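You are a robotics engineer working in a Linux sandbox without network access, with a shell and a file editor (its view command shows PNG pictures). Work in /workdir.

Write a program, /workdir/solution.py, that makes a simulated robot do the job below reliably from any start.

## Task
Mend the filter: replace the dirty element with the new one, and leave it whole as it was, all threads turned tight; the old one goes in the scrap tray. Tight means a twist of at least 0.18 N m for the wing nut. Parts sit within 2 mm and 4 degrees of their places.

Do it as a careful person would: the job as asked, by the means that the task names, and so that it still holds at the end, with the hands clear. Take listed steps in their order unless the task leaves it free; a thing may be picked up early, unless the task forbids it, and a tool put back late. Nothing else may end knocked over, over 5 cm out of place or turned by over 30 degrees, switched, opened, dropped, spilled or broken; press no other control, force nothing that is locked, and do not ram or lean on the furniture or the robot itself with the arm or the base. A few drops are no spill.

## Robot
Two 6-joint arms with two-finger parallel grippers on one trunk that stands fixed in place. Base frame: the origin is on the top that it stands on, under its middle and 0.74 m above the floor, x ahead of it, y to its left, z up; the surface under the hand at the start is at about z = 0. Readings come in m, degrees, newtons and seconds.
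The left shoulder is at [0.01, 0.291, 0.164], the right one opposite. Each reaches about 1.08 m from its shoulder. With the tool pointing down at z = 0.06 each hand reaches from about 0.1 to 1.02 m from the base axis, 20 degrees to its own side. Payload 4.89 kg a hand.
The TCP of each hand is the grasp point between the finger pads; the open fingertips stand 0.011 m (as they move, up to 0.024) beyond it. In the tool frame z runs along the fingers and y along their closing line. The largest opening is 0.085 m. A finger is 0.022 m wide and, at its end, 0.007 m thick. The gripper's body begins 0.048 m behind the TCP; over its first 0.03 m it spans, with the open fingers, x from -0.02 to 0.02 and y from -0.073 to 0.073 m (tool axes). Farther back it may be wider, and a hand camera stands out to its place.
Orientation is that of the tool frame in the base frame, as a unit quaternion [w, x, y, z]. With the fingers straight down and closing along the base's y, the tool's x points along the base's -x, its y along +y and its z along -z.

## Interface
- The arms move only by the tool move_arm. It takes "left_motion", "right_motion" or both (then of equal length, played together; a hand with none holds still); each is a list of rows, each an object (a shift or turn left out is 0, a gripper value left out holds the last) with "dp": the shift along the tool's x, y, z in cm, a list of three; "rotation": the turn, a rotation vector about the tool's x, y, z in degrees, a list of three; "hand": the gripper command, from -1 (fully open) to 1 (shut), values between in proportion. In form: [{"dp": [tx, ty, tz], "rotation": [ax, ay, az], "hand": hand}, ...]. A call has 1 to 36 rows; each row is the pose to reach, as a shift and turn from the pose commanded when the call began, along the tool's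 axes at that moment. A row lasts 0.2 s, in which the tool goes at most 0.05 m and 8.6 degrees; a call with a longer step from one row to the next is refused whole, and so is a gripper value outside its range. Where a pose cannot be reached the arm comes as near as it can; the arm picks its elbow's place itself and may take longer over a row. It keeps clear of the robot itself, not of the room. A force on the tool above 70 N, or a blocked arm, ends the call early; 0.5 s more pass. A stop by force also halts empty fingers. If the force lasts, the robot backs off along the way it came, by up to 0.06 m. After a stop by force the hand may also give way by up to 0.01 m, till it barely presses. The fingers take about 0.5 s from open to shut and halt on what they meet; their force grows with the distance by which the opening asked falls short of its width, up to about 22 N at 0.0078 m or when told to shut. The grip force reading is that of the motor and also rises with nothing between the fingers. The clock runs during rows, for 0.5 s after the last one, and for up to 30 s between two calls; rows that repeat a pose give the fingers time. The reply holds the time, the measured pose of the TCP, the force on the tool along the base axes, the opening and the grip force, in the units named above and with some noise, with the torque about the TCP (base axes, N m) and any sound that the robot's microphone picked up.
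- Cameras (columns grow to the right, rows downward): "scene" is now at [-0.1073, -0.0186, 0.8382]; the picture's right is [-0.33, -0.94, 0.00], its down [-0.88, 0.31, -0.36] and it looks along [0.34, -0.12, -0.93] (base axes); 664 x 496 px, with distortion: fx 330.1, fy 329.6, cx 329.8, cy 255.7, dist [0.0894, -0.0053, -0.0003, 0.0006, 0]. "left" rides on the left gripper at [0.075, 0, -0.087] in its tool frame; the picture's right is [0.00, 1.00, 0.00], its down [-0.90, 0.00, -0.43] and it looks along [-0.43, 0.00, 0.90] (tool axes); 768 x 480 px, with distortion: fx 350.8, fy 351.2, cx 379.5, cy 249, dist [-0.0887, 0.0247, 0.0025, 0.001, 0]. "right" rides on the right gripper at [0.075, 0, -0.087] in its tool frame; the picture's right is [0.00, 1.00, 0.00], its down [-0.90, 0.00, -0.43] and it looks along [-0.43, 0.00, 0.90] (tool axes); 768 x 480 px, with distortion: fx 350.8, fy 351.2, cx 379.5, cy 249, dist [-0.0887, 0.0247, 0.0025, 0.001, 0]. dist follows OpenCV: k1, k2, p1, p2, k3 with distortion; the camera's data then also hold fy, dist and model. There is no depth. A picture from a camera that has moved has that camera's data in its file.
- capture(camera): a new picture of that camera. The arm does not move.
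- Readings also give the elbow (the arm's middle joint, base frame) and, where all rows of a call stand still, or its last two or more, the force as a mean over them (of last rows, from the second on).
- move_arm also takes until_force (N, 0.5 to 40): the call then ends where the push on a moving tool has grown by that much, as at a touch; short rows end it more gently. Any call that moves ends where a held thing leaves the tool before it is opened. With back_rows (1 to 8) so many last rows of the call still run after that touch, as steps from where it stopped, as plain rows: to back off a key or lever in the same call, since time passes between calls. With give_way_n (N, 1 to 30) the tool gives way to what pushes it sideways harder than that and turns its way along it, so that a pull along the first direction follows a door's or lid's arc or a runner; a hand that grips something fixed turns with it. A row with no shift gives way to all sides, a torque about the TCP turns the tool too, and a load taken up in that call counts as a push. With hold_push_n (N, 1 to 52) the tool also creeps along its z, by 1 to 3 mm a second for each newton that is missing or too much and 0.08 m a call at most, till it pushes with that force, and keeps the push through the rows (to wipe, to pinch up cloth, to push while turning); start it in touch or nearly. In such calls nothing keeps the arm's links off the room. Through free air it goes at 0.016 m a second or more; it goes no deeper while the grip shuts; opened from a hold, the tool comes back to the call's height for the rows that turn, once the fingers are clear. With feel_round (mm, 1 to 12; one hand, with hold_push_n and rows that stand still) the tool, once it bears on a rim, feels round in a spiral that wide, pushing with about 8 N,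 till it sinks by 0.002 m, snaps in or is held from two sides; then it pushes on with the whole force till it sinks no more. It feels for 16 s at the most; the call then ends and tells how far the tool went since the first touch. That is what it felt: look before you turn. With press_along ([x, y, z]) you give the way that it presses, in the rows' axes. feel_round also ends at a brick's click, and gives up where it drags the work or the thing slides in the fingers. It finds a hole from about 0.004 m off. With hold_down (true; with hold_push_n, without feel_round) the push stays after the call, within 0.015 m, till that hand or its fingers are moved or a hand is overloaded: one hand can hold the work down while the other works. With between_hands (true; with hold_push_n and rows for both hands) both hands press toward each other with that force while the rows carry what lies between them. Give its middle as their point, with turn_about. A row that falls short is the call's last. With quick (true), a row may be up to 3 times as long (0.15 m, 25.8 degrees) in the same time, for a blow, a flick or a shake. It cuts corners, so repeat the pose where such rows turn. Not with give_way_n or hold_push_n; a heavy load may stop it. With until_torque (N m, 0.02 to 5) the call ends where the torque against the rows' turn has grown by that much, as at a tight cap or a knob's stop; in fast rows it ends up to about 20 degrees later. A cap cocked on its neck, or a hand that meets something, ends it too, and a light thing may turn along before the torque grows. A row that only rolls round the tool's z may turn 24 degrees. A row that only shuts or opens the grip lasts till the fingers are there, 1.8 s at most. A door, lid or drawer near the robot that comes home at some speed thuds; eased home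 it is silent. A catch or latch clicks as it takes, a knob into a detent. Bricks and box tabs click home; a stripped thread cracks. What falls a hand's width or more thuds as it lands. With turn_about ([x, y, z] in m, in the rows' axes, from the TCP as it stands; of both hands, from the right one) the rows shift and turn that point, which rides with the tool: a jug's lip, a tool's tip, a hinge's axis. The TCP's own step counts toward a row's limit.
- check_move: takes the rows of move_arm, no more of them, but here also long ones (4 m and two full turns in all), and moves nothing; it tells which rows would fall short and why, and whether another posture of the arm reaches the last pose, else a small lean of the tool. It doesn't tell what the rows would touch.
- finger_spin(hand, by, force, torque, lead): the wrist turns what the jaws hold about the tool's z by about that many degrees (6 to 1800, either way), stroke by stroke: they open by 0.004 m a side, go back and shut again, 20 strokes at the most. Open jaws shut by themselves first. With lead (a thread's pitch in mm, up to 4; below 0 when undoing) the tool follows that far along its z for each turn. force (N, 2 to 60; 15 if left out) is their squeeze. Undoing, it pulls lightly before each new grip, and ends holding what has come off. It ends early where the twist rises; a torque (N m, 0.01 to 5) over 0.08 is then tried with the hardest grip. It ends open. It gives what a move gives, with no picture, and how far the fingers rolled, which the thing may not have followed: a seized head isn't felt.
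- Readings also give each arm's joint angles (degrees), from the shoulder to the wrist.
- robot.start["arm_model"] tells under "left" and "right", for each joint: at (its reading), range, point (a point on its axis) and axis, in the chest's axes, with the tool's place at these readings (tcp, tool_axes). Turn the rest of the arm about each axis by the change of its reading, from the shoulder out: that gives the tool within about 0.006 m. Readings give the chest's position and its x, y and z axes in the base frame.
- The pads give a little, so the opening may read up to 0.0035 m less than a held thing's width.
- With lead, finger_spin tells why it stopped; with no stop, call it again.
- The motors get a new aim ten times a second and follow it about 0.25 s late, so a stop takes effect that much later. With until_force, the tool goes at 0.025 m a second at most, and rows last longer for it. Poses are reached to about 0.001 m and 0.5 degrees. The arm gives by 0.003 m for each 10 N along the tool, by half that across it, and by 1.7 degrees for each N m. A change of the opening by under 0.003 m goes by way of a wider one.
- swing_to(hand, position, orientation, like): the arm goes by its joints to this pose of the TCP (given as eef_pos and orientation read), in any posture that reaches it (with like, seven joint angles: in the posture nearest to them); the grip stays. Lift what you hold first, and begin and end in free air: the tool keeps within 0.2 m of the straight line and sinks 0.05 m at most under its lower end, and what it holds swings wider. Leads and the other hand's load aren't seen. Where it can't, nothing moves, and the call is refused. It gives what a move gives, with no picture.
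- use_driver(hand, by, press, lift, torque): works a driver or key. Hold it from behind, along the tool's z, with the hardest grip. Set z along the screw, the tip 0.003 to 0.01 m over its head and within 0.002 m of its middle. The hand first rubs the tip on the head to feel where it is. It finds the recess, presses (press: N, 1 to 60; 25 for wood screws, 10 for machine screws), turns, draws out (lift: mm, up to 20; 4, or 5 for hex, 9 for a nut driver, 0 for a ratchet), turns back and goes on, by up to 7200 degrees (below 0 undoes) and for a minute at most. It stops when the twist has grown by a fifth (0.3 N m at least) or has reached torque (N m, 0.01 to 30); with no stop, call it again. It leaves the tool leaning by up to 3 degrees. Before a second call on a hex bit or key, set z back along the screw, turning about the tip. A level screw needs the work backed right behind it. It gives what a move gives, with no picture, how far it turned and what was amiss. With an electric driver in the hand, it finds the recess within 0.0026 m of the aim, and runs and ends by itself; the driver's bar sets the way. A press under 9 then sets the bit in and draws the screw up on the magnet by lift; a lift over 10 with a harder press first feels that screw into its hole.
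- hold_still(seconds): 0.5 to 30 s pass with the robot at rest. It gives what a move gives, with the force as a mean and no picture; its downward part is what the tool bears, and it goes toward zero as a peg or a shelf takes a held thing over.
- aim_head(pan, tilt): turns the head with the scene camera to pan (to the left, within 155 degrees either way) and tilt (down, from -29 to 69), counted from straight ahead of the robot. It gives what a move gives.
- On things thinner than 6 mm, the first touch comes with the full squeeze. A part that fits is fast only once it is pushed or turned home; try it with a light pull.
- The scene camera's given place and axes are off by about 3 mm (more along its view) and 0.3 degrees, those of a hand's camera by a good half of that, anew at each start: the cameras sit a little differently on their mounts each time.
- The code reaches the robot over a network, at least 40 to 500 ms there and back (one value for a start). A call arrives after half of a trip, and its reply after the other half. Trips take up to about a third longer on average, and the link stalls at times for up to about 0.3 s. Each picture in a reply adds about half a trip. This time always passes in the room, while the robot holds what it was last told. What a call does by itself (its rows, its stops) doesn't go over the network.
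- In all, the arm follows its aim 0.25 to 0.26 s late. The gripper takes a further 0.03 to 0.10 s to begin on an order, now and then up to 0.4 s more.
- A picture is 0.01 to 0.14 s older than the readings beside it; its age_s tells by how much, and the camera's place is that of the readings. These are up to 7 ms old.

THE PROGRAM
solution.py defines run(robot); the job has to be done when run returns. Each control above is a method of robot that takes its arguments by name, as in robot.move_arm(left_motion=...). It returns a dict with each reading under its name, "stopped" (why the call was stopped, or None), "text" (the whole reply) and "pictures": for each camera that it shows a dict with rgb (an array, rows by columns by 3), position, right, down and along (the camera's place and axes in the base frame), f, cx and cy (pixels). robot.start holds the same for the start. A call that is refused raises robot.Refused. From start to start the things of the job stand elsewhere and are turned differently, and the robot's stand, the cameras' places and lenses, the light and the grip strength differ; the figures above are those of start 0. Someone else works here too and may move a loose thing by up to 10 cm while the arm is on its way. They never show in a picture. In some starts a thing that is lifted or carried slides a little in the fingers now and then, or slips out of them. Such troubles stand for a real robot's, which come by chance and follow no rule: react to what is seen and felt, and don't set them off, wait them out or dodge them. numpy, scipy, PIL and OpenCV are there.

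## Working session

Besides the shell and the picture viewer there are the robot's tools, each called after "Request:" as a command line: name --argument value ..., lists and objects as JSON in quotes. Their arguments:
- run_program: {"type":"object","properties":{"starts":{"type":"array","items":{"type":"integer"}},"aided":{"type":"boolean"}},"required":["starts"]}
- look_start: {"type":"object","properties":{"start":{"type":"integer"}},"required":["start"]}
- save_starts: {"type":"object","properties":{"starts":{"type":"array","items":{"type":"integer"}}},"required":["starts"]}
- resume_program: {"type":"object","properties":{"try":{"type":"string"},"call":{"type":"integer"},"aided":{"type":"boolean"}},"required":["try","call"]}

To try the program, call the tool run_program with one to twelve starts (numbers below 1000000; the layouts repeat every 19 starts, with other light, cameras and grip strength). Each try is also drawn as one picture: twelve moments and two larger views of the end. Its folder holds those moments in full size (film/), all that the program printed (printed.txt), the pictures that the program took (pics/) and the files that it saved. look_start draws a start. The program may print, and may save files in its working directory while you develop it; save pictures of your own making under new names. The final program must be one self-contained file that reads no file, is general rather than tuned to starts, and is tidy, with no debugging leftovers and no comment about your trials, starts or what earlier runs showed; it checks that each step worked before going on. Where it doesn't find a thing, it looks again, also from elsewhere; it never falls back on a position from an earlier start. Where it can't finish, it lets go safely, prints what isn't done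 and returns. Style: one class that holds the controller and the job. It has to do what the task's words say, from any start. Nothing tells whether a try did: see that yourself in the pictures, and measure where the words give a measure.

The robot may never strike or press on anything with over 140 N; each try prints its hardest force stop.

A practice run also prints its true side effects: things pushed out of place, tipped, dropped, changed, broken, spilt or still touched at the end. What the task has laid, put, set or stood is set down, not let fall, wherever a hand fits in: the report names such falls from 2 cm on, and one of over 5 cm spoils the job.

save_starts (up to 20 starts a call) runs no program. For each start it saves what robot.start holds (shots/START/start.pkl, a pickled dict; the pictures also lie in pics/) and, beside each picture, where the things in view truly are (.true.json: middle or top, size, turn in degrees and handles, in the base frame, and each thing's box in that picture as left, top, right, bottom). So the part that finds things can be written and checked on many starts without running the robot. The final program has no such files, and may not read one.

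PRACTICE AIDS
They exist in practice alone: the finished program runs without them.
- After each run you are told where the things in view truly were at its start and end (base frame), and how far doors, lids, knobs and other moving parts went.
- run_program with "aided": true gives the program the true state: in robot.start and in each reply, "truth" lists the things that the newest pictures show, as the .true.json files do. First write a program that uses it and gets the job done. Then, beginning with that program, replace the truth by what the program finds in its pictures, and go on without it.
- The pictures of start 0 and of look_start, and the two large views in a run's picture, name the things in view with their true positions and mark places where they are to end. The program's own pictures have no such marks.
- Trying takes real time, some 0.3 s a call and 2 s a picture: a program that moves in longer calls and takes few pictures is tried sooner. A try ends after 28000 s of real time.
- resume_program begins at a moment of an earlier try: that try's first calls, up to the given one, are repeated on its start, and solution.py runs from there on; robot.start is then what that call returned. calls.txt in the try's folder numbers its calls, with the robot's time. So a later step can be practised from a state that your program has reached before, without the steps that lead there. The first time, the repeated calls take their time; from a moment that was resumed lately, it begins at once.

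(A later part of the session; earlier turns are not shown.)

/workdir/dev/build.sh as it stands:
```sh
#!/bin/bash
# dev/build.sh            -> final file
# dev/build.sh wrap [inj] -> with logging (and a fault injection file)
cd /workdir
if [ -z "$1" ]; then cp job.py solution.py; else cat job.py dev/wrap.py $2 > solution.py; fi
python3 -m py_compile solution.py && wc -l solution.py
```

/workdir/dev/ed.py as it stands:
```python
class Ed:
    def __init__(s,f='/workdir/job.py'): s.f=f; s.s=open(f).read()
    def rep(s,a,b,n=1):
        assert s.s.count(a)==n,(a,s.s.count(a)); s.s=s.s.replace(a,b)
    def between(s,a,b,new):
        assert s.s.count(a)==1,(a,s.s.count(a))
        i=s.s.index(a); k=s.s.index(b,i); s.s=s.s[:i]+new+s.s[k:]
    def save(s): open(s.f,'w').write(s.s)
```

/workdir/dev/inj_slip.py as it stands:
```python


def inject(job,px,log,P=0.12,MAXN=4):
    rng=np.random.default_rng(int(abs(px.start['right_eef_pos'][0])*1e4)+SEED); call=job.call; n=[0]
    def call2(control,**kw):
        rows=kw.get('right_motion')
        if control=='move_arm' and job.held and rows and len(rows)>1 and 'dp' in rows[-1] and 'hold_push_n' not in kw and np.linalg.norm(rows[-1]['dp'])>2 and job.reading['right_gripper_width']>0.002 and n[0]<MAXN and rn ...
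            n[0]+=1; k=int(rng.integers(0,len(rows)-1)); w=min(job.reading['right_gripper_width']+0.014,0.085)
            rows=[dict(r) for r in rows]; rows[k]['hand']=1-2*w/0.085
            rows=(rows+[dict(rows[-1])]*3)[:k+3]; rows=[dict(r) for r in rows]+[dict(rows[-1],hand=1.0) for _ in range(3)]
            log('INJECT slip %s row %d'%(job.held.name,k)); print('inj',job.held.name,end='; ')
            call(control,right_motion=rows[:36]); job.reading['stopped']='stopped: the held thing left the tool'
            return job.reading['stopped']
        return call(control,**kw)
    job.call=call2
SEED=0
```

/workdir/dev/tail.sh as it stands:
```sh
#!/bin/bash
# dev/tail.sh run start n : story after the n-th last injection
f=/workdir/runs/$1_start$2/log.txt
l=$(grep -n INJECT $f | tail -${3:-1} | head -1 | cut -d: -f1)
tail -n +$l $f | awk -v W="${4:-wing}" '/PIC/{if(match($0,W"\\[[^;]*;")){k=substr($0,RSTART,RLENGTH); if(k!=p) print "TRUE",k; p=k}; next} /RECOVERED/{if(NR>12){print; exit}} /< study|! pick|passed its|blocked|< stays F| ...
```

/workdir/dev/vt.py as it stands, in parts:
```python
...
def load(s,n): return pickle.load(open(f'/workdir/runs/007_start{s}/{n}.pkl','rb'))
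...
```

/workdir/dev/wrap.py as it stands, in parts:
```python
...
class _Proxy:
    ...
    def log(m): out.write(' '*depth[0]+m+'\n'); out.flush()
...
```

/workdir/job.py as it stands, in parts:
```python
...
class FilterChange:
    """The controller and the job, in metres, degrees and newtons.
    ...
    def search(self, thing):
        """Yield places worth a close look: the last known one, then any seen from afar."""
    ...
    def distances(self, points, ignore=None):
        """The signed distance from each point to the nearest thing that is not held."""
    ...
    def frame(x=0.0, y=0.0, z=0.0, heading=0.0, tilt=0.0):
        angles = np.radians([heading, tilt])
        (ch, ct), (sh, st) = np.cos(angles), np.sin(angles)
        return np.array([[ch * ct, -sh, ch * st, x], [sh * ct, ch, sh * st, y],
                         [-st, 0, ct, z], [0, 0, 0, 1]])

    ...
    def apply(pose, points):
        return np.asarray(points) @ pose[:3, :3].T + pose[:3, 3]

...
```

```bash
cd /workdir && ls runs/030_start127 | grep -v '^v0' ; a=$(grep -n "PIC 20 " runs/030_start126/log.txt | cut -d: -f1); b=$(grep -n "PIC 21 " runs/030_start126/log.txt | cut -d: -f1); sed -n "$a,${b}p" runs/030_start126/log.txt | grep -v "fit \|examine" | cut -c1-175; for s in 130 132 133 124; do echo == $s; grep -A1 "INJECT slip old" runs/030_start$s/log.txt | grep '#' | cut -c1-100; grep -A14 "INJECT slip old" runs/030_start$s/log.txt | grep -o 'dirty[^;]*;' | uniq | tr '\n' ' '; done; grep -l "LOST old" runs/*/log.txt | while read f; do grep -q INJECT $f || echo natural $f; done
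```

```text
calls.txt
film
film.png
log.txt
pics
printed.txt
solution.py
     PIC 20 right new[0.098, 0.125, 0.023] y69 t0; filter[0.228, -0.218, 0.029] y-39 t90; wing[0.2, 0.15, 0.011] y-45 t0; scrap[0.099, -0.152, 0.013] y-113 t0;
    < stays True
    . #199 move t303.8 [0.2236 -0.2282 0.0300 51 -0] w0.0745 f0 F[0.6, -0.7, -0.3] Tz0.00   
    . #200 move t305.3 [0.2235 -0.2282 0.0302 51 0] w0.0575 f31 F[-1.3, 0.3, 2.6] Tz-0.02   
    . #201 move t307.7 [0.2232 -0.2285 0.0367 51 0] w0.0575 f31 F[-0.5, 0.6, -0.7] Tz0.01 {'until_force': 25}  
   < pick True
   > set_aside bowl 360 60
    . #202 move t309.4 [0.2226 -0.2293 0.1668 51 0] w0.0575 f30 F[-0.1, 0.7, -1.1] Tz0.04   
    . #204 move t314.9 [0.1663 0.2692 0.1674 15 -0] w0.0575 f31 F[-0.2, -0.1, -0.9] Tz0.01   
    . #205 move t317.6 [0.1667 0.2698 0.1684 15 60] w0.0575 f31 F[0.9, -0.4, -1.9] Tz0.02   
    . #206 move t318.8 [0.1659 0.2691 0.1138 15 60] w0.0575 f30 F[-1.2, -1.1, -1.3] Tz0.00   
    > put_down [0.1662 0.2690 0.0497 15 60]
     . #207 move t321.6 [0.1662 0.2682 0.0658 15 60] w0.0575 f31 F[0.4, -0.1, -2.0] Tz-0.01 {'until_force': 4}  
     . #208 move t324.3 [0.1662 0.2697 0.0506 15 60] w0.0575 f30 F[0.4, 0.3, 0.1] Tz-0.01 {'until_force': 3} stopped in row 11 (right hand): the force on the tool changed by a
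     . #209 move t325.3 [0.1662 0.2697 0.0505 15 60] w0.0776 f0 F[0.3, 0.2, -0.2] Tz-0.01   
     . #210 move t326.8 [0.1666 0.2693 0.1462 15 60] w0.0776 f0 F[-0.6, 0.0, -0.7] Tz0.00   
    < put_down True
   < set_aside True cpu2.1
  < set_right None cpu2.6
 < fetch False cpu5.6
 > fetch bowl
  > is_seated bowl
   . #211 move t327.8 [0.1667 0.2693 0.1461 15 60] w0.0851 f0 F[0.4, 0.4, -0.4] Tz-0.03   
   . #213 move t330.7 [0.1666 0.2690 0.1460 15 -0] w0.0851 f0 F[-0.4, 0.3, -0.4] Tz0.00   
   . #214 move t332.9 [0.1339 -0.0008 0.1458 -0 0] w0.0851 f0 F[0.3, -0.3, 0.2] Tz0.01   
   PIC 21 right new[0.098, 0.125, 0.023] y69 t0; filter[0.196, 0.278, 0.03] y-126 t0; wing[0.2, 0.15, 0.011] y-45 t0; dirty[0.135, 0.0, 0.059] y-90 t0; scrap[0.099, -0.152, 0.
== 130
    . #134 move t233.4 [0.2351 0.0471 0.1683 135 -0] w0.0000 f37 F[-0.2, 0.6, 0.7] Tz-0.01   
    . #151 move t259.5 [0.2340 0.0493 0.1673 0 0] w0.0000 f36 F[0.1, -0.3, 1.0] Tz-0.01   
    . #166 move t280.2 [0.3130 -0.1254 0.1672 -0 -0] w0.0001 f36 F[-0.2, -1.1, 0.3] Tz0.00   thud
  . #193 move t314.7 [0.3130 -0.1272 0.0741 -0 0] w0.0000 f36 F[-0.3, -0.2, -0.2] Tz0.01   
dirty[0.235, 0.05, 0.059] y-90 t0; dirty[0.272, -0.05, 0.023] y-90 t0; dirty[0.311, -0.127, 0.027] y-29 t0; == 132
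    . #137 move t238.3 [0.1853 0.0487 0.1685 135 -0] w0.0000 f35 F[-0.5, 1.3, 0.4] Tz0.01   
    . #151 move t260.6 [0.1850 0.0492 0.1684 -0 -0] w0.0001 f35 F[-0.8, 0.4, 0.3] Tz0.00   
dirty[0.185, 0.05, 0.059] y-90 t0; == 133
    . #140 move t242.2 [0.1835 -0.0002 0.1705 135 0] w0.0000 f21 F[-0.1, -0.2, 0.1] Tz-0.02   
dirty[0.185, 0.0, 0.059] y-90 t0; == 124
   . #188 move t369.5 [0.1997 -0.0412 0.0587 -15 0] w0.0447 f30 F[-0.6, -0.2, -0.2] Tz0.02   
  . #221 move t424.2 [0.1981 -0.0433 0.0758 -15 0] w0.0001 f24 F[-0.3, 0.7, 0.6] Tz-0.01   
dirty[0.198, -0.043, 0.027] y99 t0; 
```

```bash
cd /workdir && python3 - <<'EOF'
import pickle,glob,os
n=0
for d in sorted(glob.glob('/workdir/runs/0[2-3]*_start*')):
    fs=sorted(glob.glob(d+'/v*.pkl'))
    if not fs: continue
    P=[]
    for f in (fs[0],fs[-1],fs[-2]):
        try: t=pickle.load(open(f,'rb'))['truth'] or []
        except Exception: t=[]
        P+= [(o['centre'],o['yaw'],o['tilt']) for o in t if o['name']=='leaflet']
    n+=1
    if len(P)>1 and P[0]!=P[-1]: print(os.path.basename(d),P[0],P[-1])
print(n)
EOF
ls runs/030_start126/film; grep -n "t3[0-3][0-9]\.[0-9]" runs/030_start126/log.txt | wc -l
```

```text
020_start12 ([0.423, -0.112, 0.133], -75.0, 0) ([0.414, -0.129, 0.133], -74.0, 0)
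030_start126 ([0.423, -0.112, 0.133], -75.0, 0) ([0.423, -0.136, 0.133], -75.0, 0)
50
00_0s.png
01_38s.png
02_73s.png
03_98s.png
04_140s.png
05_199s.png
06_277s.png
07_380s.png
08_528s.png
09_624s.png
10_732s.png
11_848s.png
18
```

View /workdir/runs/030_start126/film.png

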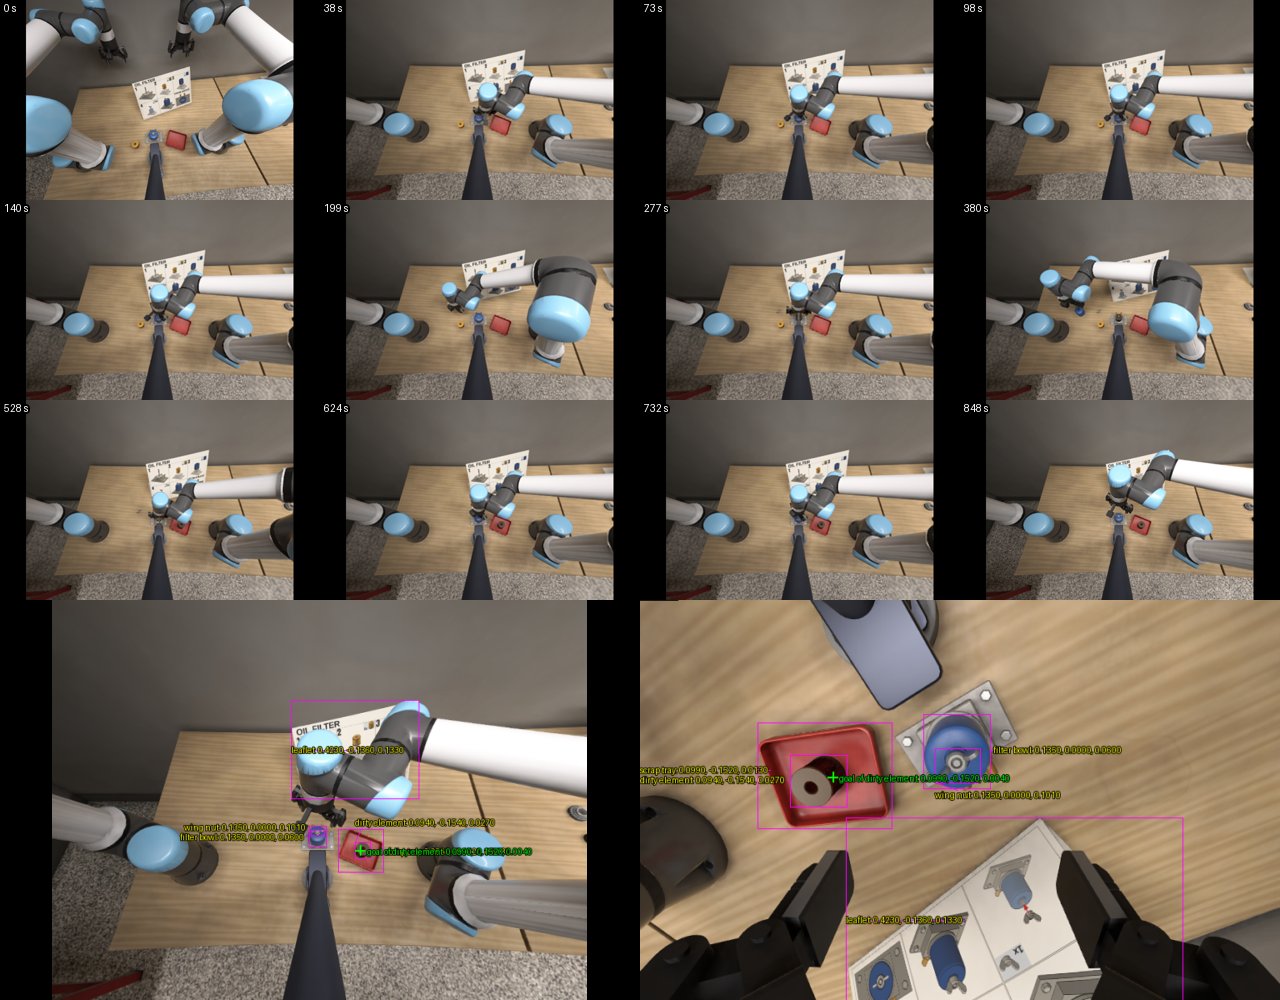

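```bash
cd /workdir && cat > tmp/f.py <<'EOF'
import sys,re,pickle,glob,numpy as np
sys.path.insert(0,'/workdir')
from job import FilterChange
from types import SimpleNamespace as NS
def arm(j,place):
    pose=j.frame(*place)
    shoulder,wrist=np.array([0.06,-0.42,0.164]),j.apply(pose,(0,0,0.242))
    x,y,_=wrist-shoulder
    bearing=np.arctan2(y,x)-np.arcsin(0.134/max(np.hypot(x,y),0.134))
    ahead,left,up=j.frame(heading=np.degrees(bearing))[:3,:3].T
    outward=np.cross(left,pose[:3,2]); bend=wrist-0.1*outward/np.linalg.norm(outward)
    far,high=(bend-shoulder)@ahead,(bend-shoulder)@up
    span=np.hypot(far,high)
    slope=np.arctan2(high,far)+np.arccos(np.clip((0.425**2+span**2-0.392**2)/(2*0.425*span),-1,1))
    elbow=shoulder+0.425*(np.cos(slope)*ahead+np.sin(slope)*up)+0.007*left
    return wrist,bend,bend-0.127*left,elbow
for d in sys.argv[1:]:
    j=FilterChange(NS(start={},Refused=KeyError))
    v=pickle.load(open(sorted(glob.glob(d+'/v*.pkl'))[5],'rb'))
    j.leaflet.place=v['places']['leaflet']; j.things=[j.leaflet]
    out=[]
    for L in open(d+'/log.txt'):
        m=re.search(r'#(\d+) move t(\S+) \[([^\]]*)\]',L)
        if m:
            p=np.array(m.group(3).split(),float); w,b,c,e=arm(j,p)
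            dj=j.distances(np.array([w,b,c])); df=j.distances(np.linspace(c,e,12))
            out.append((df.min(),int(df.argmin()),dj.round(3),m.group(2),p))
    print(d,j.leaflet.place.round(3))
    for o in sorted(out,key=lambda o:o[0])[:int(6 if len(sys.argv)<4 else 1)]: print('   fore %.3f @%d'%o[:2],*o[2:])
EOF
python3 tmp/f.py runs/030_start126 runs/020_start12; python3 tmp/f.py runs/029_start1* runs/028_start107 | grep fore
```

```text
runs/030_start126 [ 0.41  -0.116  0.132 14.682  0.   ]
   fore 0.029 @3 [0.219 0.177 0.084] 325.3 [1.662e-01 2.697e-01 5.050e-02 1.500e+01 6.000e+01]
   fore 0.029 @3 [0.219 0.177 0.084] 324.3 [1.662e-01 2.697e-01 5.060e-02 1.500e+01 6.000e+01]
   fore 0.036 @3 [0.217 0.177 0.084] 321.6 [ 0.1662  0.2682  0.0658 15.     60.    ]
   fore 0.065 @2 [0.218 0.183 0.101] 318.8 [ 0.1659  0.2691  0.1138 15.     60.    ]
   fore 0.090 @2 [0.218 0.193 0.12 ] 327.8 [ 0.1667  0.2693  0.1461 15.     60.    ]
   fore 0.090 @2 [0.218 0.193 0.12 ] 326.8 [ 0.1666  0.2693  0.1462 15.     60.    ]
runs/020_start12 [ 0.404 -0.109  0.132 15.242  0.   ]
   fore 0.029 @2 [0.213 0.153 0.064] 299.7 [ 2.914e-01  2.995e-01  2.010e-02  1.980e+02 -3.000e+01]
   fore 0.029 @2 [0.212 0.153 0.064] 301.1 [ 2.911e-01  2.989e-01  2.100e-02  1.980e+02 -3.000e+01]
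   fore 0.029 @3 [0.214 0.155 0.066] 298.7 [ 2.926e-01  2.989e-01  2.000e-02  1.990e+02 -3.000e+01]
   fore 0.031 @3 [0.212 0.153 0.066] 303.3 [ 2.907e-01  2.988e-01  2.370e-02  1.980e+02 -3.100e+01]
   fore 0.035 @2 [0.215 0.156 0.07 ] 297.3 [ 2.927e-01  3.028e-01  2.900e-02  1.980e+02 -2.900e+01]
   fore 0.082 @0 [0.222 0.198 0.082] 355.0 [  0.3153   0.268    0.0417  -0.     -20.    ]
   fore 0.193 @0 [0.202 0.268 0.193] 332.1 [ 3.802e-01  6.030e-02  2.680e-02 -4.200e+01  0.000e+00]
   fore 0.166 @0 [0.225 0.266 0.166] 343.8 [3.512e-01 1.517e-01 2.630e-02 1.360e+02 0.000e+00]
   fore 0.162 @0 [0.2   0.252 0.162] 515.0 [ 2.318e-01  2.378e-01  2.660e-02  1.360e+02 -0.000e+00]
   fore 0.137 @0 [0.227 0.246 0.137] 334.8 [ 2.311e-01  1.494e-01  2.600e-02  1.360e+02 -0.000e+00]
   fore 0.134 @0 [0.178 0.227 0.134] 281.7 [ 0.3258  0.276   0.0392 -0.      0.    ]
   fore 0.151 @0 [0.199 0.246 0.151] 329.7 [ 3.540e-01  1.514e-01  2.620e-02 -4.300e+01 -0.000e+00]
   fore 0.165 @0 [0.203 0.255 0.165] 385.0 [ 3.215e-01  2.403e-01  2.470e-02  1.360e+02 -0.000e+00]
   fore 0.175 @0 [0.241 0.268 0.175] 253.3 [1.846e-01 9.930e-02 7.730e-02 1.200e+02 0.000e+00]
   fore 0.185 @0 [0.208 0.267 0.185] 331.4 [2.908e-01 2.109e-01 2.590e-02 1.360e+02 0.000e+00]
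   fore 0.195 @0 [0.192 0.262 0.195] 314.7 [ 0.293   0.0905  0.05    0.     -0.    ]
   fore 0.170 @0 [0.196 0.25  0.17 ] 332.1 [2.597e-01 2.117e-01 2.630e-02 1.360e+02 0.000e+00]
   fore 0.096 @0 [0.171 0.187 0.096] 320.9 [ 0.2797  0.2207  0.0399 -0.     -0.    ]
   fore 0.142 @0 [0.19  0.225 0.142] 327.3 [ 2.024e-01  1.508e-01  2.620e-02 -4.300e+01 -0.000e+00]
```

```bash
cd /workdir && cat > tmp/p.py <<'EOF'
import sys; sys.path.insert(0,'dev')
from ed import Ed
e=Ed()
e.rep('''        elbow = shoulder + upper_arm * np.cos(slope) * ahead + 0.14 * left
        joints = np.array([wrist, bend, bend - 0.127 * left])
        return min(self.distances(joints, self.mast).min() - 0.065, joints[:, 2].min() - 0.065,
                   np.hypot(*elbow[:2]) - 0.09)
''','''        elbow = shoulder + upper_arm * (np.cos(slope) * ahead + np.sin(slope) * up)
        arm = np.array([wrist, bend, *np.linspace(bend - 0.127 * left, elbow, 10)])
        return min(self.distances(arm, self.mast).min() - 0.065, arm[:, 2].min() - 0.065,
                   np.hypot(*(elbow + 0.14 * left)[:2]) - 0.09)
''')
e.rep('"""The room of the wrist and elbow at a place; none near a joint\'s end or singularity."""','"""The room of the arm with the hand at a place; none near a joint\'s end or singularity."""')
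e.save()
EOF
python3 tmp/p.py && awk 'length>100{print FILENAME":"FNR": "length}' job.py; sed -i 's/^SEED=0$/SEED=5/' dev/inj_slip.py; dev/build.sh wrap dev/inj_slip.py; cat dev/inj_topple.py | head -40
```

```text
1179 solution.py


def inject(job,px,log):
    rng=np.random.default_rng(int(abs(px.start['right_eef_pos'][0])*1e4)+SEED); travel=job.travel
    todo=[WHO[i] for i in rng.permutation(len(WHO))[:COUNT]]
    def travel2(goal):
        part=job.held
        if part and part.name in todo and abs(job.hand()[4])<3 and abs(goal[4])<3 and np.linalg.norm(job.hand()[:2]-goal[:2])>0.03:
            job.rise(job.CRUISE); a=job.hand(); spots=[]
            for _ in range(200):
                xy=a[:2]+rng.uniform(0.1,1)*(goal[:2]-a[:2])+rng.normal(0,0.02,2)
                if job.distances(np.array([[*xy,0.012]]))[0]>MARGIN: spots.append(np.array([*xy,rng.uniform(0.09,0.14),rng.uniform(-80,180),rng.uniform(50,60)]))
            try: g=job.choose(spots[:60],0.085) if spots else None
            except LookupError: g=None
            if g is not None and job.holding():
                todo.remove(part.name); travel(g)
                if job.holding():
                    log('INJECT topple %s'%part.name); print('inj',part.name,end='; ')
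                    job.set_fingers(0.085); job.move(g+(0.17-g[2])*job.UP); job.set_fingers(0); job.move([*g[:2],0.17,g[3],0]); return
        return travel(goal)
    job.travel=travel2
SEED=1; COUNT=2; MARGIN=0.03; WHO=['wing nut','bowl']
```

Request:
run_program --starts '[135,136,137,138,139,140,141,142,143,144,145,146]' --aided true

```text
start 135: the program ran to its end; ended at 720 s after 515 calls; force stops 0; side effects: none; picture: runs/031_start135/film.png
truly, at the start (base frame, m): new element middle [0.159, 0.215, 0.023], turned 64.0 degrees; filter bowl middle [0.235, 0.05, 0.06], turned -90.0 degrees; wing nut middle [0.235, 0.05, 0.101], turned -90.0 degrees; scrap tray top [0.202, -0.136, 0.004], turned -83.0 degrees; leaflet middle [0.516, -0.053, 0.133], turned -97.0 degrees
truly, at the end (base frame, m): filter bowl middle [0.234, 0.05, 0.06], turned -91.0 degrees; wing nut middle [0.235, 0.05, 0.101], turned 84.0 degrees; dirty element middle [0.198, -0.136, 0.027], turned 135.0 degrees; scrap tray top [0.202, -0.136, 0.004], turned -83.0 degrees; scrap tray middle [0.202, -0.136, 0.013], turned -83.0 degrees; leaflet middle [0.516, -0.053, 0.133], turned -97.0 degrees
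inj wing nut; inj wing nut; inj wing nut; The filter is mended.
{'LOST:wing nut': 2, 'lower_over_stud:wing nut': 1, 'screw_on:wing nut': 1, 'study:wing nut': 2, 'stays:wing nut': 1, 'pick:wing nut': 1} pics 35

start 136: the program ran to its end; ended at 808 s after 550 calls; force stops 0; side effects: none; picture: runs/031_start136/film.png
truly, at the start (base frame, m): new element middle [0.217, 0.259, 0.023], turned 114.0 degrees; filter bowl middle [0.235, 0.1, 0.06], turned -90.0 degrees; wing nut middle [0.235, 0.1, 0.101], turned -90.0 degrees; scrap tray top [0.224, -0.038, 0.004], turned -74.0 degrees; leaflet middle [0.525, 0.072, 0.133], turned -86.0 degrees
truly, at the end (base frame, m): filter bowl middle [0.235, 0.1, 0.06], turned -95.0 degrees; wing nut middle [0.235, 0.1, 0.101], turned -88.0 degrees; dirty element middle [0.22, -0.037, 0.027], turned -75.0 degrees; scrap tray top [0.224, -0.038, 0.004], turned -74.0 degrees; scrap tray middle [0.224, -0.038, 0.013], turned -74.0 degrees; leaflet middle [0.525, 0.072, 0.133], turned -86.0 degrees
inj bowl; inj wing nut; inj wing nut; The filter is mended.
{'LOST:bowl': 2, 'lower_over_stud:bowl': 1, 'is_seated:bowl': 1, 'study:bowl': 1, 'LOST:wing nut': 1, 'lower_over_stud:wing nut': 2, 'screw_on:wing nut': 2, 'study:wing nut': 1} pics 38

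start 137: the program ran to its end; ended at 736 s after 540 calls; force stops 0; side effects: none; picture: runs/031_start137/film.png
truly, at the start (base frame, m): new element middle [0.091, 0.14, 0.023], turned 59.0 degrees; filter bowl middle [0.185, 0.1, 0.06], turned -90.0 degrees; wing nut middle [0.185, 0.1, 0.101], turned -90.0 degrees; scrap tray top [0.326, -0.099, 0.004], turned -80.0 degrees; leaflet middle [0.414, 0.223, 0.133], turned -103.0 degrees; scrap tray middle [0.326, -0.099, 0.013], turned -80.0 degrees
truly, at the end (base frame, m): filter bowl middle [0.185, 0.1, 0.06], turned -84.0 degrees; wing nut middle [0.185, 0.1, 0.101], turned -72.0 degrees; dirty element middle [0.324, -0.097, 0.027], turned 76.0 degrees; scrap tray top [0.326, -0.099, 0.004], turned -80.0 degrees; leaflet middle [0.414, 0.223, 0.133], turned -103.0 degrees; scrap tray middle [0.326, -0.099, 0.013], turned -80.0 degrees
inj wing nut; inj wing nut; inj bowl; inj bowl; The filter is mended.
{'LOST:wing nut': 2, 'locate:wing nut': 1, 'pick:wing nut': 1, 'study:wing nut': 1, 'LOST:bowl': 2, 'is_seated:bowl': 1, 'study:bowl': 1} pics 48

start 138: the program ran to its end; ended at 705 s after 499 calls; force stops 0; side effects: none; picture: runs/031_start138/film.png
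truly, at the start (base frame, m): new element middle [0.324, 0.066, 0.023], turned 80.0 degrees; filter bowl middle [0.185, 0.1, 0.06], turned -90.0 degrees; wing nut middle [0.185, 0.1, 0.101], turned -90.0 degrees; scrap tray top [0.176, -0.089, 0.004], turned -95.0 degrees; leaflet middle [0.518, 0.017, 0.133], turned -78.0 degrees
truly, at the end (base frame, m): new element middle [0.185, 0.1, 0.059], turned 81.0 degrees; filter bowl middle [0.184, 0.1, 0.06], turned -90.0 degrees; wing nut middle [0.185, 0.1, 0.101], turned -86.0 degrees; dirty element middle [0.174, -0.088, 0.026], turned -89.0 degrees; scrap tray top [0.176, -0.09, 0.004], turned -94.0 degrees; scrap tray middle [0.176, -0.09, 0.013], turned -94.0 degrees; leaflet middle [0.518, 0.017, 0.133], turned -78.0 degrees
inj wing nut; inj bowl; inj old element; inj old element; The filter is mended.
{'LOST:wing nut': 1, 'study:wing nut': 1, 'LOST:bowl': 1, 'is_seated:bowl': 1, 'study:bowl': 1, 'LOST:old element': 2, 'is_seated:old element': 2, 'stays:new element': 1, 'pick:new element': 1} pics 50

start 139: the program ran to its end; ended at 909 s after 530 calls; force stops 0; side effects: none; picture: runs/031_start139/film.png
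truly, at the start (base frame, m): new element middle [0.202, 0.126, 0.023], turned 100.0 degrees; filter bowl middle [0.185, 0.0, 0.06], turned -90.0 degrees; wing nut middle [0.185, 0.0, 0.101], turned -90.0 degrees; scrap tray top [0.237, -0.127, 0.004], turned -64.0 degrees; leaflet middle [0.481, 0.027, 0.133], turned -76.0 degrees; scrap tray middle [0.237, -0.127, 0.013], turned -64.0 degrees
truly, at the end (base frame, m): filter bowl middle [0.186, 0.0, 0.06], turned -114.0 degrees; wing nut middle [0.185, 0.0, 0.101], turned 81.0 degrees; dirty element middle [0.232, -0.126, 0.027], turned 90.0 degrees; scrap tray top [0.237, -0.127, 0.004], turned -64.0 degrees; scrap tray middle [0.237, -0.127, 0.013], turned -64.0 degrees; leaflet middle [0.481, 0.027, 0.133], turned -76.0 degrees
inj bowl; inj bowl; inj wing nut; The filter is mended.
{'LOST:bowl': 2, 'is_seated:bowl': 3, 'study:bowl': 3, 'put_down': 1, 'LOST:wing nut': 1, 'lower_over_stud:wing nut': 1, 'screw_on:wing nut': 1, 'study:wing nut': 1} pics 45

start 140: the program ran to its end; ended at 722 s after 485 calls; force stops 0; side effects: none; picture: runs/031_start140/film.png
truly, at the start (base frame, m): new element middle [0.163, 0.23, 0.023], turned -46.0 degrees; filter bowl middle [0.235, 0.05, 0.06], turned -90.0 degrees; wing nut middle [0.235, 0.05, 0.101], turned -90.0 degrees; scrap tray top [0.206, -0.136, 0.004], turned -121.0 degrees; leaflet middle [0.5, 0.004, 0.133], turned -75.0 degrees
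truly, at the end (base frame, m): filter bowl middle [0.235, 0.05, 0.06], turned -90.0 degrees; wing nut middle [0.235, 0.05, 0.101], turned -81.0 degrees; dirty element middle [0.201, -0.136, 0.027], turned 150.0 degrees; scrap tray top [0.206, -0.136, 0.004], turned -121.0 degrees; scrap tray middle [0.206, -0.136, 0.013], turned -121.0 degrees; leaflet middle [0.5, 0.004, 0.133], turned -75.0 degrees
inj wing nut; inj wing nut; inj bowl; inj bowl; The filter is mended.
{'LOST:wing nut': 2, 'put_down': 2, 'LOST:bowl': 1, 'is_seated:bowl': 1, 'study:bowl': 1} pics 32

start 141: the program ran to its end; ended at 689 s after 492 calls; force stops 0; side effects: of bowl on the floor; picture: runs/031_start141/film.png
truly, at the start (base frame, m): new element middle [0.208, 0.178, 0.023], turned 62.0 degrees; filter bowl middle [0.185, 0.0, 0.06], turned -90.0 degrees; wing nut middle [0.185, 0.0, 0.101], turned -90.0 degrees; scrap tray top [0.139, -0.153, 0.004], turned -101.0 degrees; leaflet middle [0.42, -0.086, 0.133], turned -83.0 degrees
truly, at the end (base frame, m): new element middle [0.208, 0.178, 0.023], turned 62.0 degrees; wing nut middle [0.17, 0.27, 0.011], turned -46.0 degrees; dirty element middle [0.185, 0.0, 0.059], turned -61.0 degrees; scrap tray top [0.138, -0.155, 0.004], turned -101.0 degrees; steel clutch plate middle [-0.445, 0.977, 0.014], turned 1.0 degrees
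inj wing nut; inj bowl; inj bowl; Stopped: the bowl was not found within reach. Not done: take the bowl off, scrap the old element, fit the new element, fit the bowl, tighten the wing nut, check the result.
{'LOST:wing nut': 1, 'study:wing nut': 1, 'LOST:bowl': 3, 'is_seated:bowl': 10, 'study:bowl': 9, 'pick:bowl': 6, 'stays:bowl': 2, 'locate:bowl': 1} pics 66

start 142: the program ran to its end; ended at 381 s after 214 calls; force stops 0; side effects: of old was dropped, not set down; picture: runs/031_start142/film.png
truly, at the start (base frame, m): new element middle [0.339, 0.033, 0.023], turned 4.0 degrees; filter bowl middle [0.235, 0.0, 0.06], turned -90.0 degrees; wing nut middle [0.235, 0.0, 0.101], turned -90.0 degrees; scrap tray top [0.276, -0.129, 0.004], turned -78.0 degrees; leaflet middle [0.546, 0.029, 0.133], turned -76.0 degrees
truly, at the end (base frame, m): new element middle [0.339, 0.033, 0.023], turned 4.0 degrees; filter bowl middle [0.139, -0.149, 0.03], turned -91.0 degrees; wing nut middle [0.229, 0.151, 0.011], turned 135.0 degrees; dirty element middle [0.245, -0.052, 0.04], turned -127.0 degrees; scrap tray top [0.276, -0.129, 0.004], turned -78.0 degrees; scrap tray middle [0.276, -0.129, 0.013], turned -78.0 degrees; leaflet middle [0.546, 0.029, 0.133], turned -76.0 degrees
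inj wing nut; inj bowl; inj bowl; inj old element; Stopped: there is no room to grip the old element. Not done: scrap the old element, fit the new element, fit the bowl, tighten the wing nut, check the result.
{'LOST:wing nut': 1, 'LOST:bowl': 2, 'is_seated:bowl': 1, 'study:bowl': 1, 'LOST:old element': 1, 'is_seated:old element': 1} pics 17

start 143: the program ran to its end; ended at 285 s after 162 calls; force stops 0; side effects: none; picture: runs/031_start143/film.png
truly, at the start (base frame, m): new element middle [0.113, 0.194, 0.023], turned -175.0 degrees; filter bowl middle [0.235, 0.1, 0.06], turned -90.0 degrees; wing nut middle [0.235, 0.1, 0.101], turned -90.0 degrees; scrap tray top [0.203, -0.04, 0.004], turned -100.0 degrees; leaflet middle [0.411, 0.227, 0.133], turned -83.0 degrees; scrap tray middle [0.203, -0.04, 0.013], turned -100.0 degrees
truly, at the end (base frame, m): new element middle [0.113, 0.194, 0.023], turned -175.0 degrees; filter bowl middle [0.235, 0.1, 0.06], turned -90.0 degrees; wing nut middle [0.265, 0.033, 0.01], turned -153.0 degrees; scrap tray top [0.203, -0.04, 0.004], turned -100.0 degrees; scrap tray middle [0.203, -0.04, 0.013], turned -100.0 degrees; leaflet middle [0.411, 0.227, 0.133], turned -83.0 degrees
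inj wing nut; Stopped: there is no room to grip the wing nut. Not done: take the wing nut off, take the bowl off, scrap the old element, fit the new element, fit the bowl, tighten the wing nut, check the result.
{'LOST:wing nut': 2, 'study:wing nut': 2} pics 17

start 144: the program ran to its end; ended at 1146 s after 620 calls; force stops 0; side effects: none; picture: runs/031_start144/film.png
truly, at the start (base frame, m): new element middle [0.268, 0.182, 0.023], turned -146.0 degrees; filter bowl middle [0.235, 0.05, 0.06], turned -90.0 degrees; wing nut middle [0.235, 0.05, 0.101], turned -90.0 degrees; scrap tray top [0.218, -0.092, 0.004], turned -70.0 degrees; leaflet middle [0.533, 0.157, 0.133], turned -91.0 degrees
truly, at the end (base frame, m): filter bowl middle [0.235, 0.05, 0.06], turned 49.0 degrees; wing nut middle [0.235, 0.05, 0.101], turned -98.0 degrees; dirty element middle [0.215, -0.091, 0.027], turned 98.0 degrees; scrap tray top [0.218, -0.092, 0.004], turned -70.0 degrees; scrap tray middle [0.218, -0.092, 0.013], turned -70.0 degrees; leaflet middle [0.533, 0.157, 0.133], turned -91.0 degrees
inj wing nut; inj wing nut; inj bowl; inj bowl; The filter is mended.
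{'LOST:wing nut': 2, 'study:wing nut': 2, 'LOST:bowl': 3, 'is_seated:bowl': 3, 'study:bowl': 3, 'put_down': 1, 'LOST:new element': 1, 'lower_over_stud:new element': 1, 'is_seated:new element': 1, 'study:new element': 1} pics 61

start 145: the program ran to its end; ended at 927 s after 524 calls; force stops 0; side effects: none; picture: runs/031_start145/film.png
truly, at the start (base frame, m): new element middle [0.098, 0.125, 0.023], turned 69.0 degrees; filter bowl middle [0.135, 0.0, 0.06], turned -90.0 degrees; wing nut middle [0.135, 0.0, 0.101], turned -90.0 degrees; scrap tray top [0.099, -0.152, 0.004], turned -113.0 degrees; leaflet middle [0.423, -0.112, 0.133], turned -75.0 degrees
truly, at the end (base frame, m): filter bowl middle [0.135, -0.001, 0.06], turned -89.0 degrees; wing nut middle [0.135, 0.0, 0.101], turned 85.0 degrees; dirty element middle [0.089, -0.151, 0.027], turned 90.0 degrees; scrap tray top [0.099, -0.152, 0.004], turned -113.0 degrees; scrap tray middle [0.099, -0.152, 0.013], turned -113.0 degrees; leaflet middle [0.423, -0.112, 0.133], turned -75.0 degrees
inj wing nut; inj wing nut; inj wing nut; inj bowl; The filter is mended.
{'LOST:wing nut': 4, 'study:wing nut': 3, 'LOST:bowl': 1, 'is_seated:bowl': 1, 'study:bowl': 1} pics 46

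start 146: the program ran to its end; ended at 833 s after 536 calls; force stops 0; side effects: none; picture: runs/031_start146/film.png
truly, at the start (base frame, m): new element middle [0.217, 0.258, 0.023], turned 115.0 degrees; filter bowl middle [0.185, 0.1, 0.06], turned -90.0 degrees; wing nut middle [0.185, 0.1, 0.101], turned -90.0 degrees; scrap tray top [0.159, -0.117, 0.004], turned -120.0 degrees; leaflet middle [0.483, 0.116, 0.133], turned -110.0 degrees
truly, at the end (base frame, m): filter bowl middle [0.185, 0.1, 0.06], turned 35.0 degrees; wing nut middle [0.185, 0.1, 0.101], turned -88.0 degrees; dirty element middle [0.151, -0.119, 0.027], turned 90.0 degrees; scrap tray top [0.159, -0.117, 0.004], turned -120.0 degrees; scrap tray middle [0.159, -0.117, 0.013], turned -120.0 degrees; leaflet middle [0.483, 0.116, 0.133], turned -110.0 degrees
inj wing nut; inj wing nut; inj bowl; inj bowl; The filter is mended.
{'LOST:wing nut': 2, 'LOST:bowl': 2, 'put_down': 1, 'is_seated:bowl': 4, 'study:bowl': 4, 'stays:bowl': 1, 'pick:bowl': 1} pics 48
```

```bash
cd /workdir && echo == 141; dev/tail.sh 031 141 2 filter | head -70; echo == 142; l=$(grep -n "INJECT slip old" runs/031_start142/log.txt | cut -d: -f1); tail -n +$l runs/031_start142/log.txt | sed 's/new\[[^;]*;//; s/filter\[[^;]*;//; s/wing\[[^;]*;//' | cut -c1-120 | head -30; echo == 143;  dev/tail.sh 031 143 1 wing
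```

```text
== 141
 LOST bowl
TRUE filter[0.244, -0.107, 0.03] y92 t180;
 < study (0.902,[0.2445 -0.1075 0.0300 17 180]) cpu3.0
 ! pick no room
 pick: . #191 [0.2458 -0.1064 0.0220 197 -15] w0.0744 f0 F[-0.7, - 
 . #195 [0.2442 -0.1075 0.0216 197 -15] w0.0677 f19 F[-0.6, False
TRUE filter[0.244, -0.108, 0.03] y92 t180;
 < study (0.8981,[0.2444 -0.1075 0.0300 22 180]) cpu3.7
 ! pick no room
 ! pick no room
 pick: . #225 [0.2443 -0.1079 0.0219 202 -0] w0.0744 f0 F[-0.9, -0 
 . #227 [0.2447 -0.1077 0.0229 202 -0] w0.0661 f20 F[-0.9, - False
 < study (0.8996,[0.2449 -0.1078 0.0300 6 180]) cpu3.3
 ! pick no room
TRUE filter[0.233, -0.178, 0.03] y92 t180;
 < stays False
 pick: 
 . #250 [0.2449 -0.1084 0.1456 186 -15] w0.0745 f0 F[0.1, 1. False
 < study (0.8968,[0.2334 -0.1778 0.0300 13 180]) cpu2.6
 ! pick no room
 ! pick no room
 pick: . #280 [0.2353 -0.1788 0.0214 193 0] w0.0742 f0 F[0.2, 0.4, 
 . #283 [0.2332 -0.1778 0.0220 193 -0] w0.0672 f20 F[0.5, -0 False
 < study (0.8932,[0.2338 -0.1780 0.0300 20 180]) cpu2.9
 ! pick no room
 ! pick no room
 < stays False
 pick: . #308 [0.2331 -0.1784 0.0211 20 -0] w0.0740 f0 F[-0.1, 0.3 
 . #307 [0.2336 -0.1780 0.0924 20 -0] w0.0740 f0 F[-0.3, 0.3 False
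 < study (0.8941,[0.2336 -0.1780 0.0300 12 180]) cpu2.4
 ! pick no room
 ! pick no room
 pick: . #330 [0.2332 -0.1782 0.0204 12 -0] w0.0738 f0 F[-0.5, -0. 
 . #332 [0.2341 -0.1782 0.0214 12 -0] w0.0684 f20 F[-0.1, -0 False
 < study (0.8901,[0.2337 -0.1784 0.0300 27 180]) cpu3.2
 ! pick no room
 ! pick no room
 ! pick no room
 pick: . #351 [0.2325 -0.1788 0.0446 177 0] w0.0742 f0 F[-0.2, 0.2 
 . #355 [0.2334 -0.1776 0.0516 177 0] w0.0576 f22 F[-0.1, 0. True
 > set_aside bowl 329.7 0.232
TRUE filter[0.262, -0.27, 0.03] y-85 t180;
 < study (0.8966,[0.2628 -0.2704 0.0300 20 180]) cpu3.2
 ! pick no room
 ! pick no room
 pick: . #400 [0.2619 -0.2705 0.0245 19 0] w0.0742 f0 F[-0.5, -0.1 
 . #405 [0.2624 -0.2707 0.0308 19 0] w0.0630 f20 F[-0.5, 0.5 True
 > set_aside bowl 179.5 -30
TRUE filter[0.108, 0.156, 0.03] y50 t180;
 < study (0.8938,[0.1083 0.1564 0.0300 2 180]) cpu2.9
 pick: . #444 [0.1087 0.1565 0.0219 182 -30] w0.0746 f0 F[0.4, -0. 
 . #447 [0.1089 0.1561 0.0282 182 -30] w0.0637 f21 F[0.2, 0. True
 > set_aside bowl 360 60
 LOST bowl
TRUE filter[-0.097, -1.776, 0.029] y-103 t90;
TRUE filter[0.511, -2.198, -0.711] y75 t90;
TRUE filter[0.367, -2.754, -0.711] y85 t90;
 < locate False cpu2.5 [0.2235 -0.1693 0.0300 2 180]
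COUNTS {'LOST:wing nut': 1, 'study:wing nut': 1, 'LOST:bowl': 3, 'is_seated:bowl': 10, 'study:bowl': 9, 'pick:
== 142
    INJECT slip old element row 6
    . #202 move t356.0 [0.2520 -0.0474 0.1678 118 0] w0.0000 f27 F[0.0, -0.8, 0.3] Tz0.01   thud
    LOST old element
    PIC 14 right    dirty[0.245, -0.052, 0.04] y-127 t51; scrap[0.276, -0.129, 0.013] y-78 t0;
    fit scrap tray q0.93 [0.2743 -0.1251 0.0125 -79 0]
    fit scrap tray q0.85 [0.2750 -0.1187 0.0125 20 0]
    fit scrap tray q0.93 [0.2743 -0.1252 0.0125 101 0]
   < examine (0.9256,[0.2743 -0.1252 0.0125 101 0])
  < locate True [0.2743 -0.1252 0.0125 101 0]
 < scrap False
 > fetch old element
  > is_seated old element
   . #204 move t358.3 [0.2520 -0.0474 0.1677 118 0] w0.0848 f0 F[0.1, 0.7, -0.6] Tz0.03   
   . #206 move t363.2 [0.2349 -0.0002 0.1449 -0 -0] w0.0848 f0 F[0.4, -0.6, -0.6] Tz0.02   
   PIC 15 right    dirty[0.245, -0.052, 0.04] y-127 t51; scrap[0.276, -0.129, 0.013] y-78 t0;
  < is_seated False
  > locate old element
   > examine old element [0.2520 -0.0474 0.0225 0 0] 0
    . #209 move t365.6 [0.2527 -0.0470 0.1436 0 0] w0.0848 f0 F[0.5, -0.1, -0.1] Tz-0.02   
    PIC 16 right    dirty[0.245, -0.052, 0.04] y-127 t51; scrap[0.276, -0.129, 0.013] y-78 t0;
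    fit old element q0.57 [0.2628 -0.0566 0.0225 0 0]
   < examine (0.5715,[0.2628 -0.0566 0.0225 0 0])
   > examine old element [0.2520 -0.0474 0.0225 0 0] 150
    . #212 move t372.2 [0.2517 -0.0476 0.1463 150 0] w0.0848 f0 F[-0.2, 0.5, -0.2] Tz-0.03   
    PIC 17 right    dirty[0.245, -0.052, 0.04] y-127 t51; scrap[0.276, -0.129, 0.013] y-78 t0;
    fit old element q0.68 [0.2448 -0.0572 0.0225 0 0]
   < examine (0.6843,[0.2448 -0.0572 0.0225 0 0])
  < locate True [0.2448 -0.0572 0.0225 0 0]
  > pick old element <20> 0.041 0.04
   ! pick LookupError('the hand has no room to reach in')
== 143
 LOST wing nut
TRUE wing[0.265, 0.033, 0.01] y-153 t141;
 < study (0.7109,[0.2632 0.0417 0.0070 53 117]) cpu2.1
 ! pick no room
 ! pick no room
 ! pick no room
 ! pick no room
 ! pick no room
COUNTS {'LOST:wing nut': 2, 'study:wing nut': 2}
```

```bash
cd /workdir && python3 - <<'EOF'
import pickle,glob,cv2,numpy as np
ims=[]
for d,k in (('031_start142',-1),('031_start143',-1),('031_start143',-2),('031_start141',24)):
    f=sorted(glob.glob('runs/%s/v*.pkl'%d))[k]; v=pickle.load(open(f,'rb'))
    im=cv2.imdecode(v['rgb'],1); ims.append(im[40:400,140:620])
cv2.imwrite('tmp/a.png',np.vstack([np.hstack(ims[:2]),np.hstack(ims[2:])]))
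EOF
```

```text
(no output)
```

View /workdir/tmp/a.png

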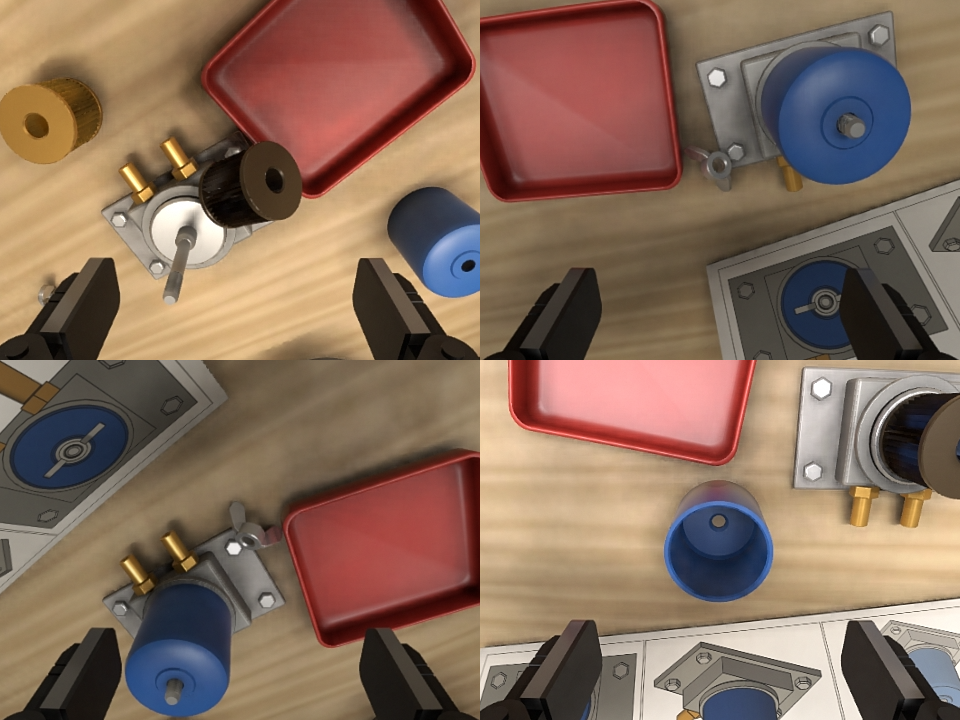

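```bash
cd /workdir && python3 - <<'EOF'
import pickle,glob,cv2,numpy as np
v=pickle.load(open(sorted(glob.glob('runs/031_start143/v*.pkl'))[-1],'rb'))
K=np.array([[v['f'],0,v['cx']],[0,v['fy'],v['cy']],[0,0,1]])
R=np.array([v['right'],v['down'],v['along']]).T; P=np.array(v['position'])+R@v['shift']
for px,z in (((377,117),.011),((539,75),.011),((396,192),.011),((358,103),.006),((551,52),.006)):
    n=cv2.undistortPoints(np.array([[px]],float),K,np.array(v['dist'],float))[0,0]; r=R@np.append(n,1)
    print((P+r*(z-P[2])/r[2]-(0.235,0.1,0)).round(4))
print(v['places']['filter base'])
EOF
cat dev/inj_loop.py
```

```text
[-0.0253 -0.0492  0.011 ]
[-0.0251  0.0485  0.011 ]
[ 0.0229 -0.0493  0.011 ]
[-0.0358 -0.0583  0.006 ]
[-0.0356  0.0588  0.006 ]
[0.23500886 0.09998323 0.003      0.         0.        ]


def inject(job,px,log):
    rng=np.random.default_rng(int(abs(px.start['right_eef_pos'][0])*1e4)+SEED)
    def drop(part):
        job.rise(job.CRUISE); spots=[]
        for _ in range(200):
            a=rng.uniform(0,2*np.pi); xy=job.base.place[:2]+rng.uniform(*RADIUS)*np.array([np.cos(a),np.sin(a)])
            t=rng.uniform(*TILT); h=rng.uniform(-80,180); off=(job.frame(0,0,0,h,t)@job.hold)[:2,3]
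            spots.append(np.array([*(xy-off),rng.uniform(*ZS),h,t]))
        g=job.choose(spots[:40],0.085); job.travel(g)
        if job.holding():
            log('INJECT drop %s'%part.name)
            job.set_fingers(0.085); job.move(g+(0.19-g[2])*job.UP); job.set_fingers(0); job.move([*g[:2],0.19,g[3],0]); job.holding()
        return True
    def run():
        job.prepare(); job.bring(job.nut,job.set_aside)
        if WHO!='nut': job.bring(job.bowl,job.set_aside)
        part=getattr(job,WHO); fetch=job.fetch; n=[0]
        def fetch2(p): n[0]+=1; return fetch(p)
        job.fetch=fetch2
        try:
            job.bring(part,drop)
            for k in range(COUNT):
                n[0]=0; job.missed=[]
                job.bring(part,drop if k<COUNT-1 else job.set_aside); print(n[0],end=' '); log('RECOVERED after %d'%n[0])
        except (RuntimeError,LookupError) as e: print('FAIL',e)
        job.withdraw()
    job.run=run
SEED=1; COUNT=4; WHO='bowl'; RADIUS=(0.04,0.13); TILT=(30,60); ZS=(0.13,0.17)
```

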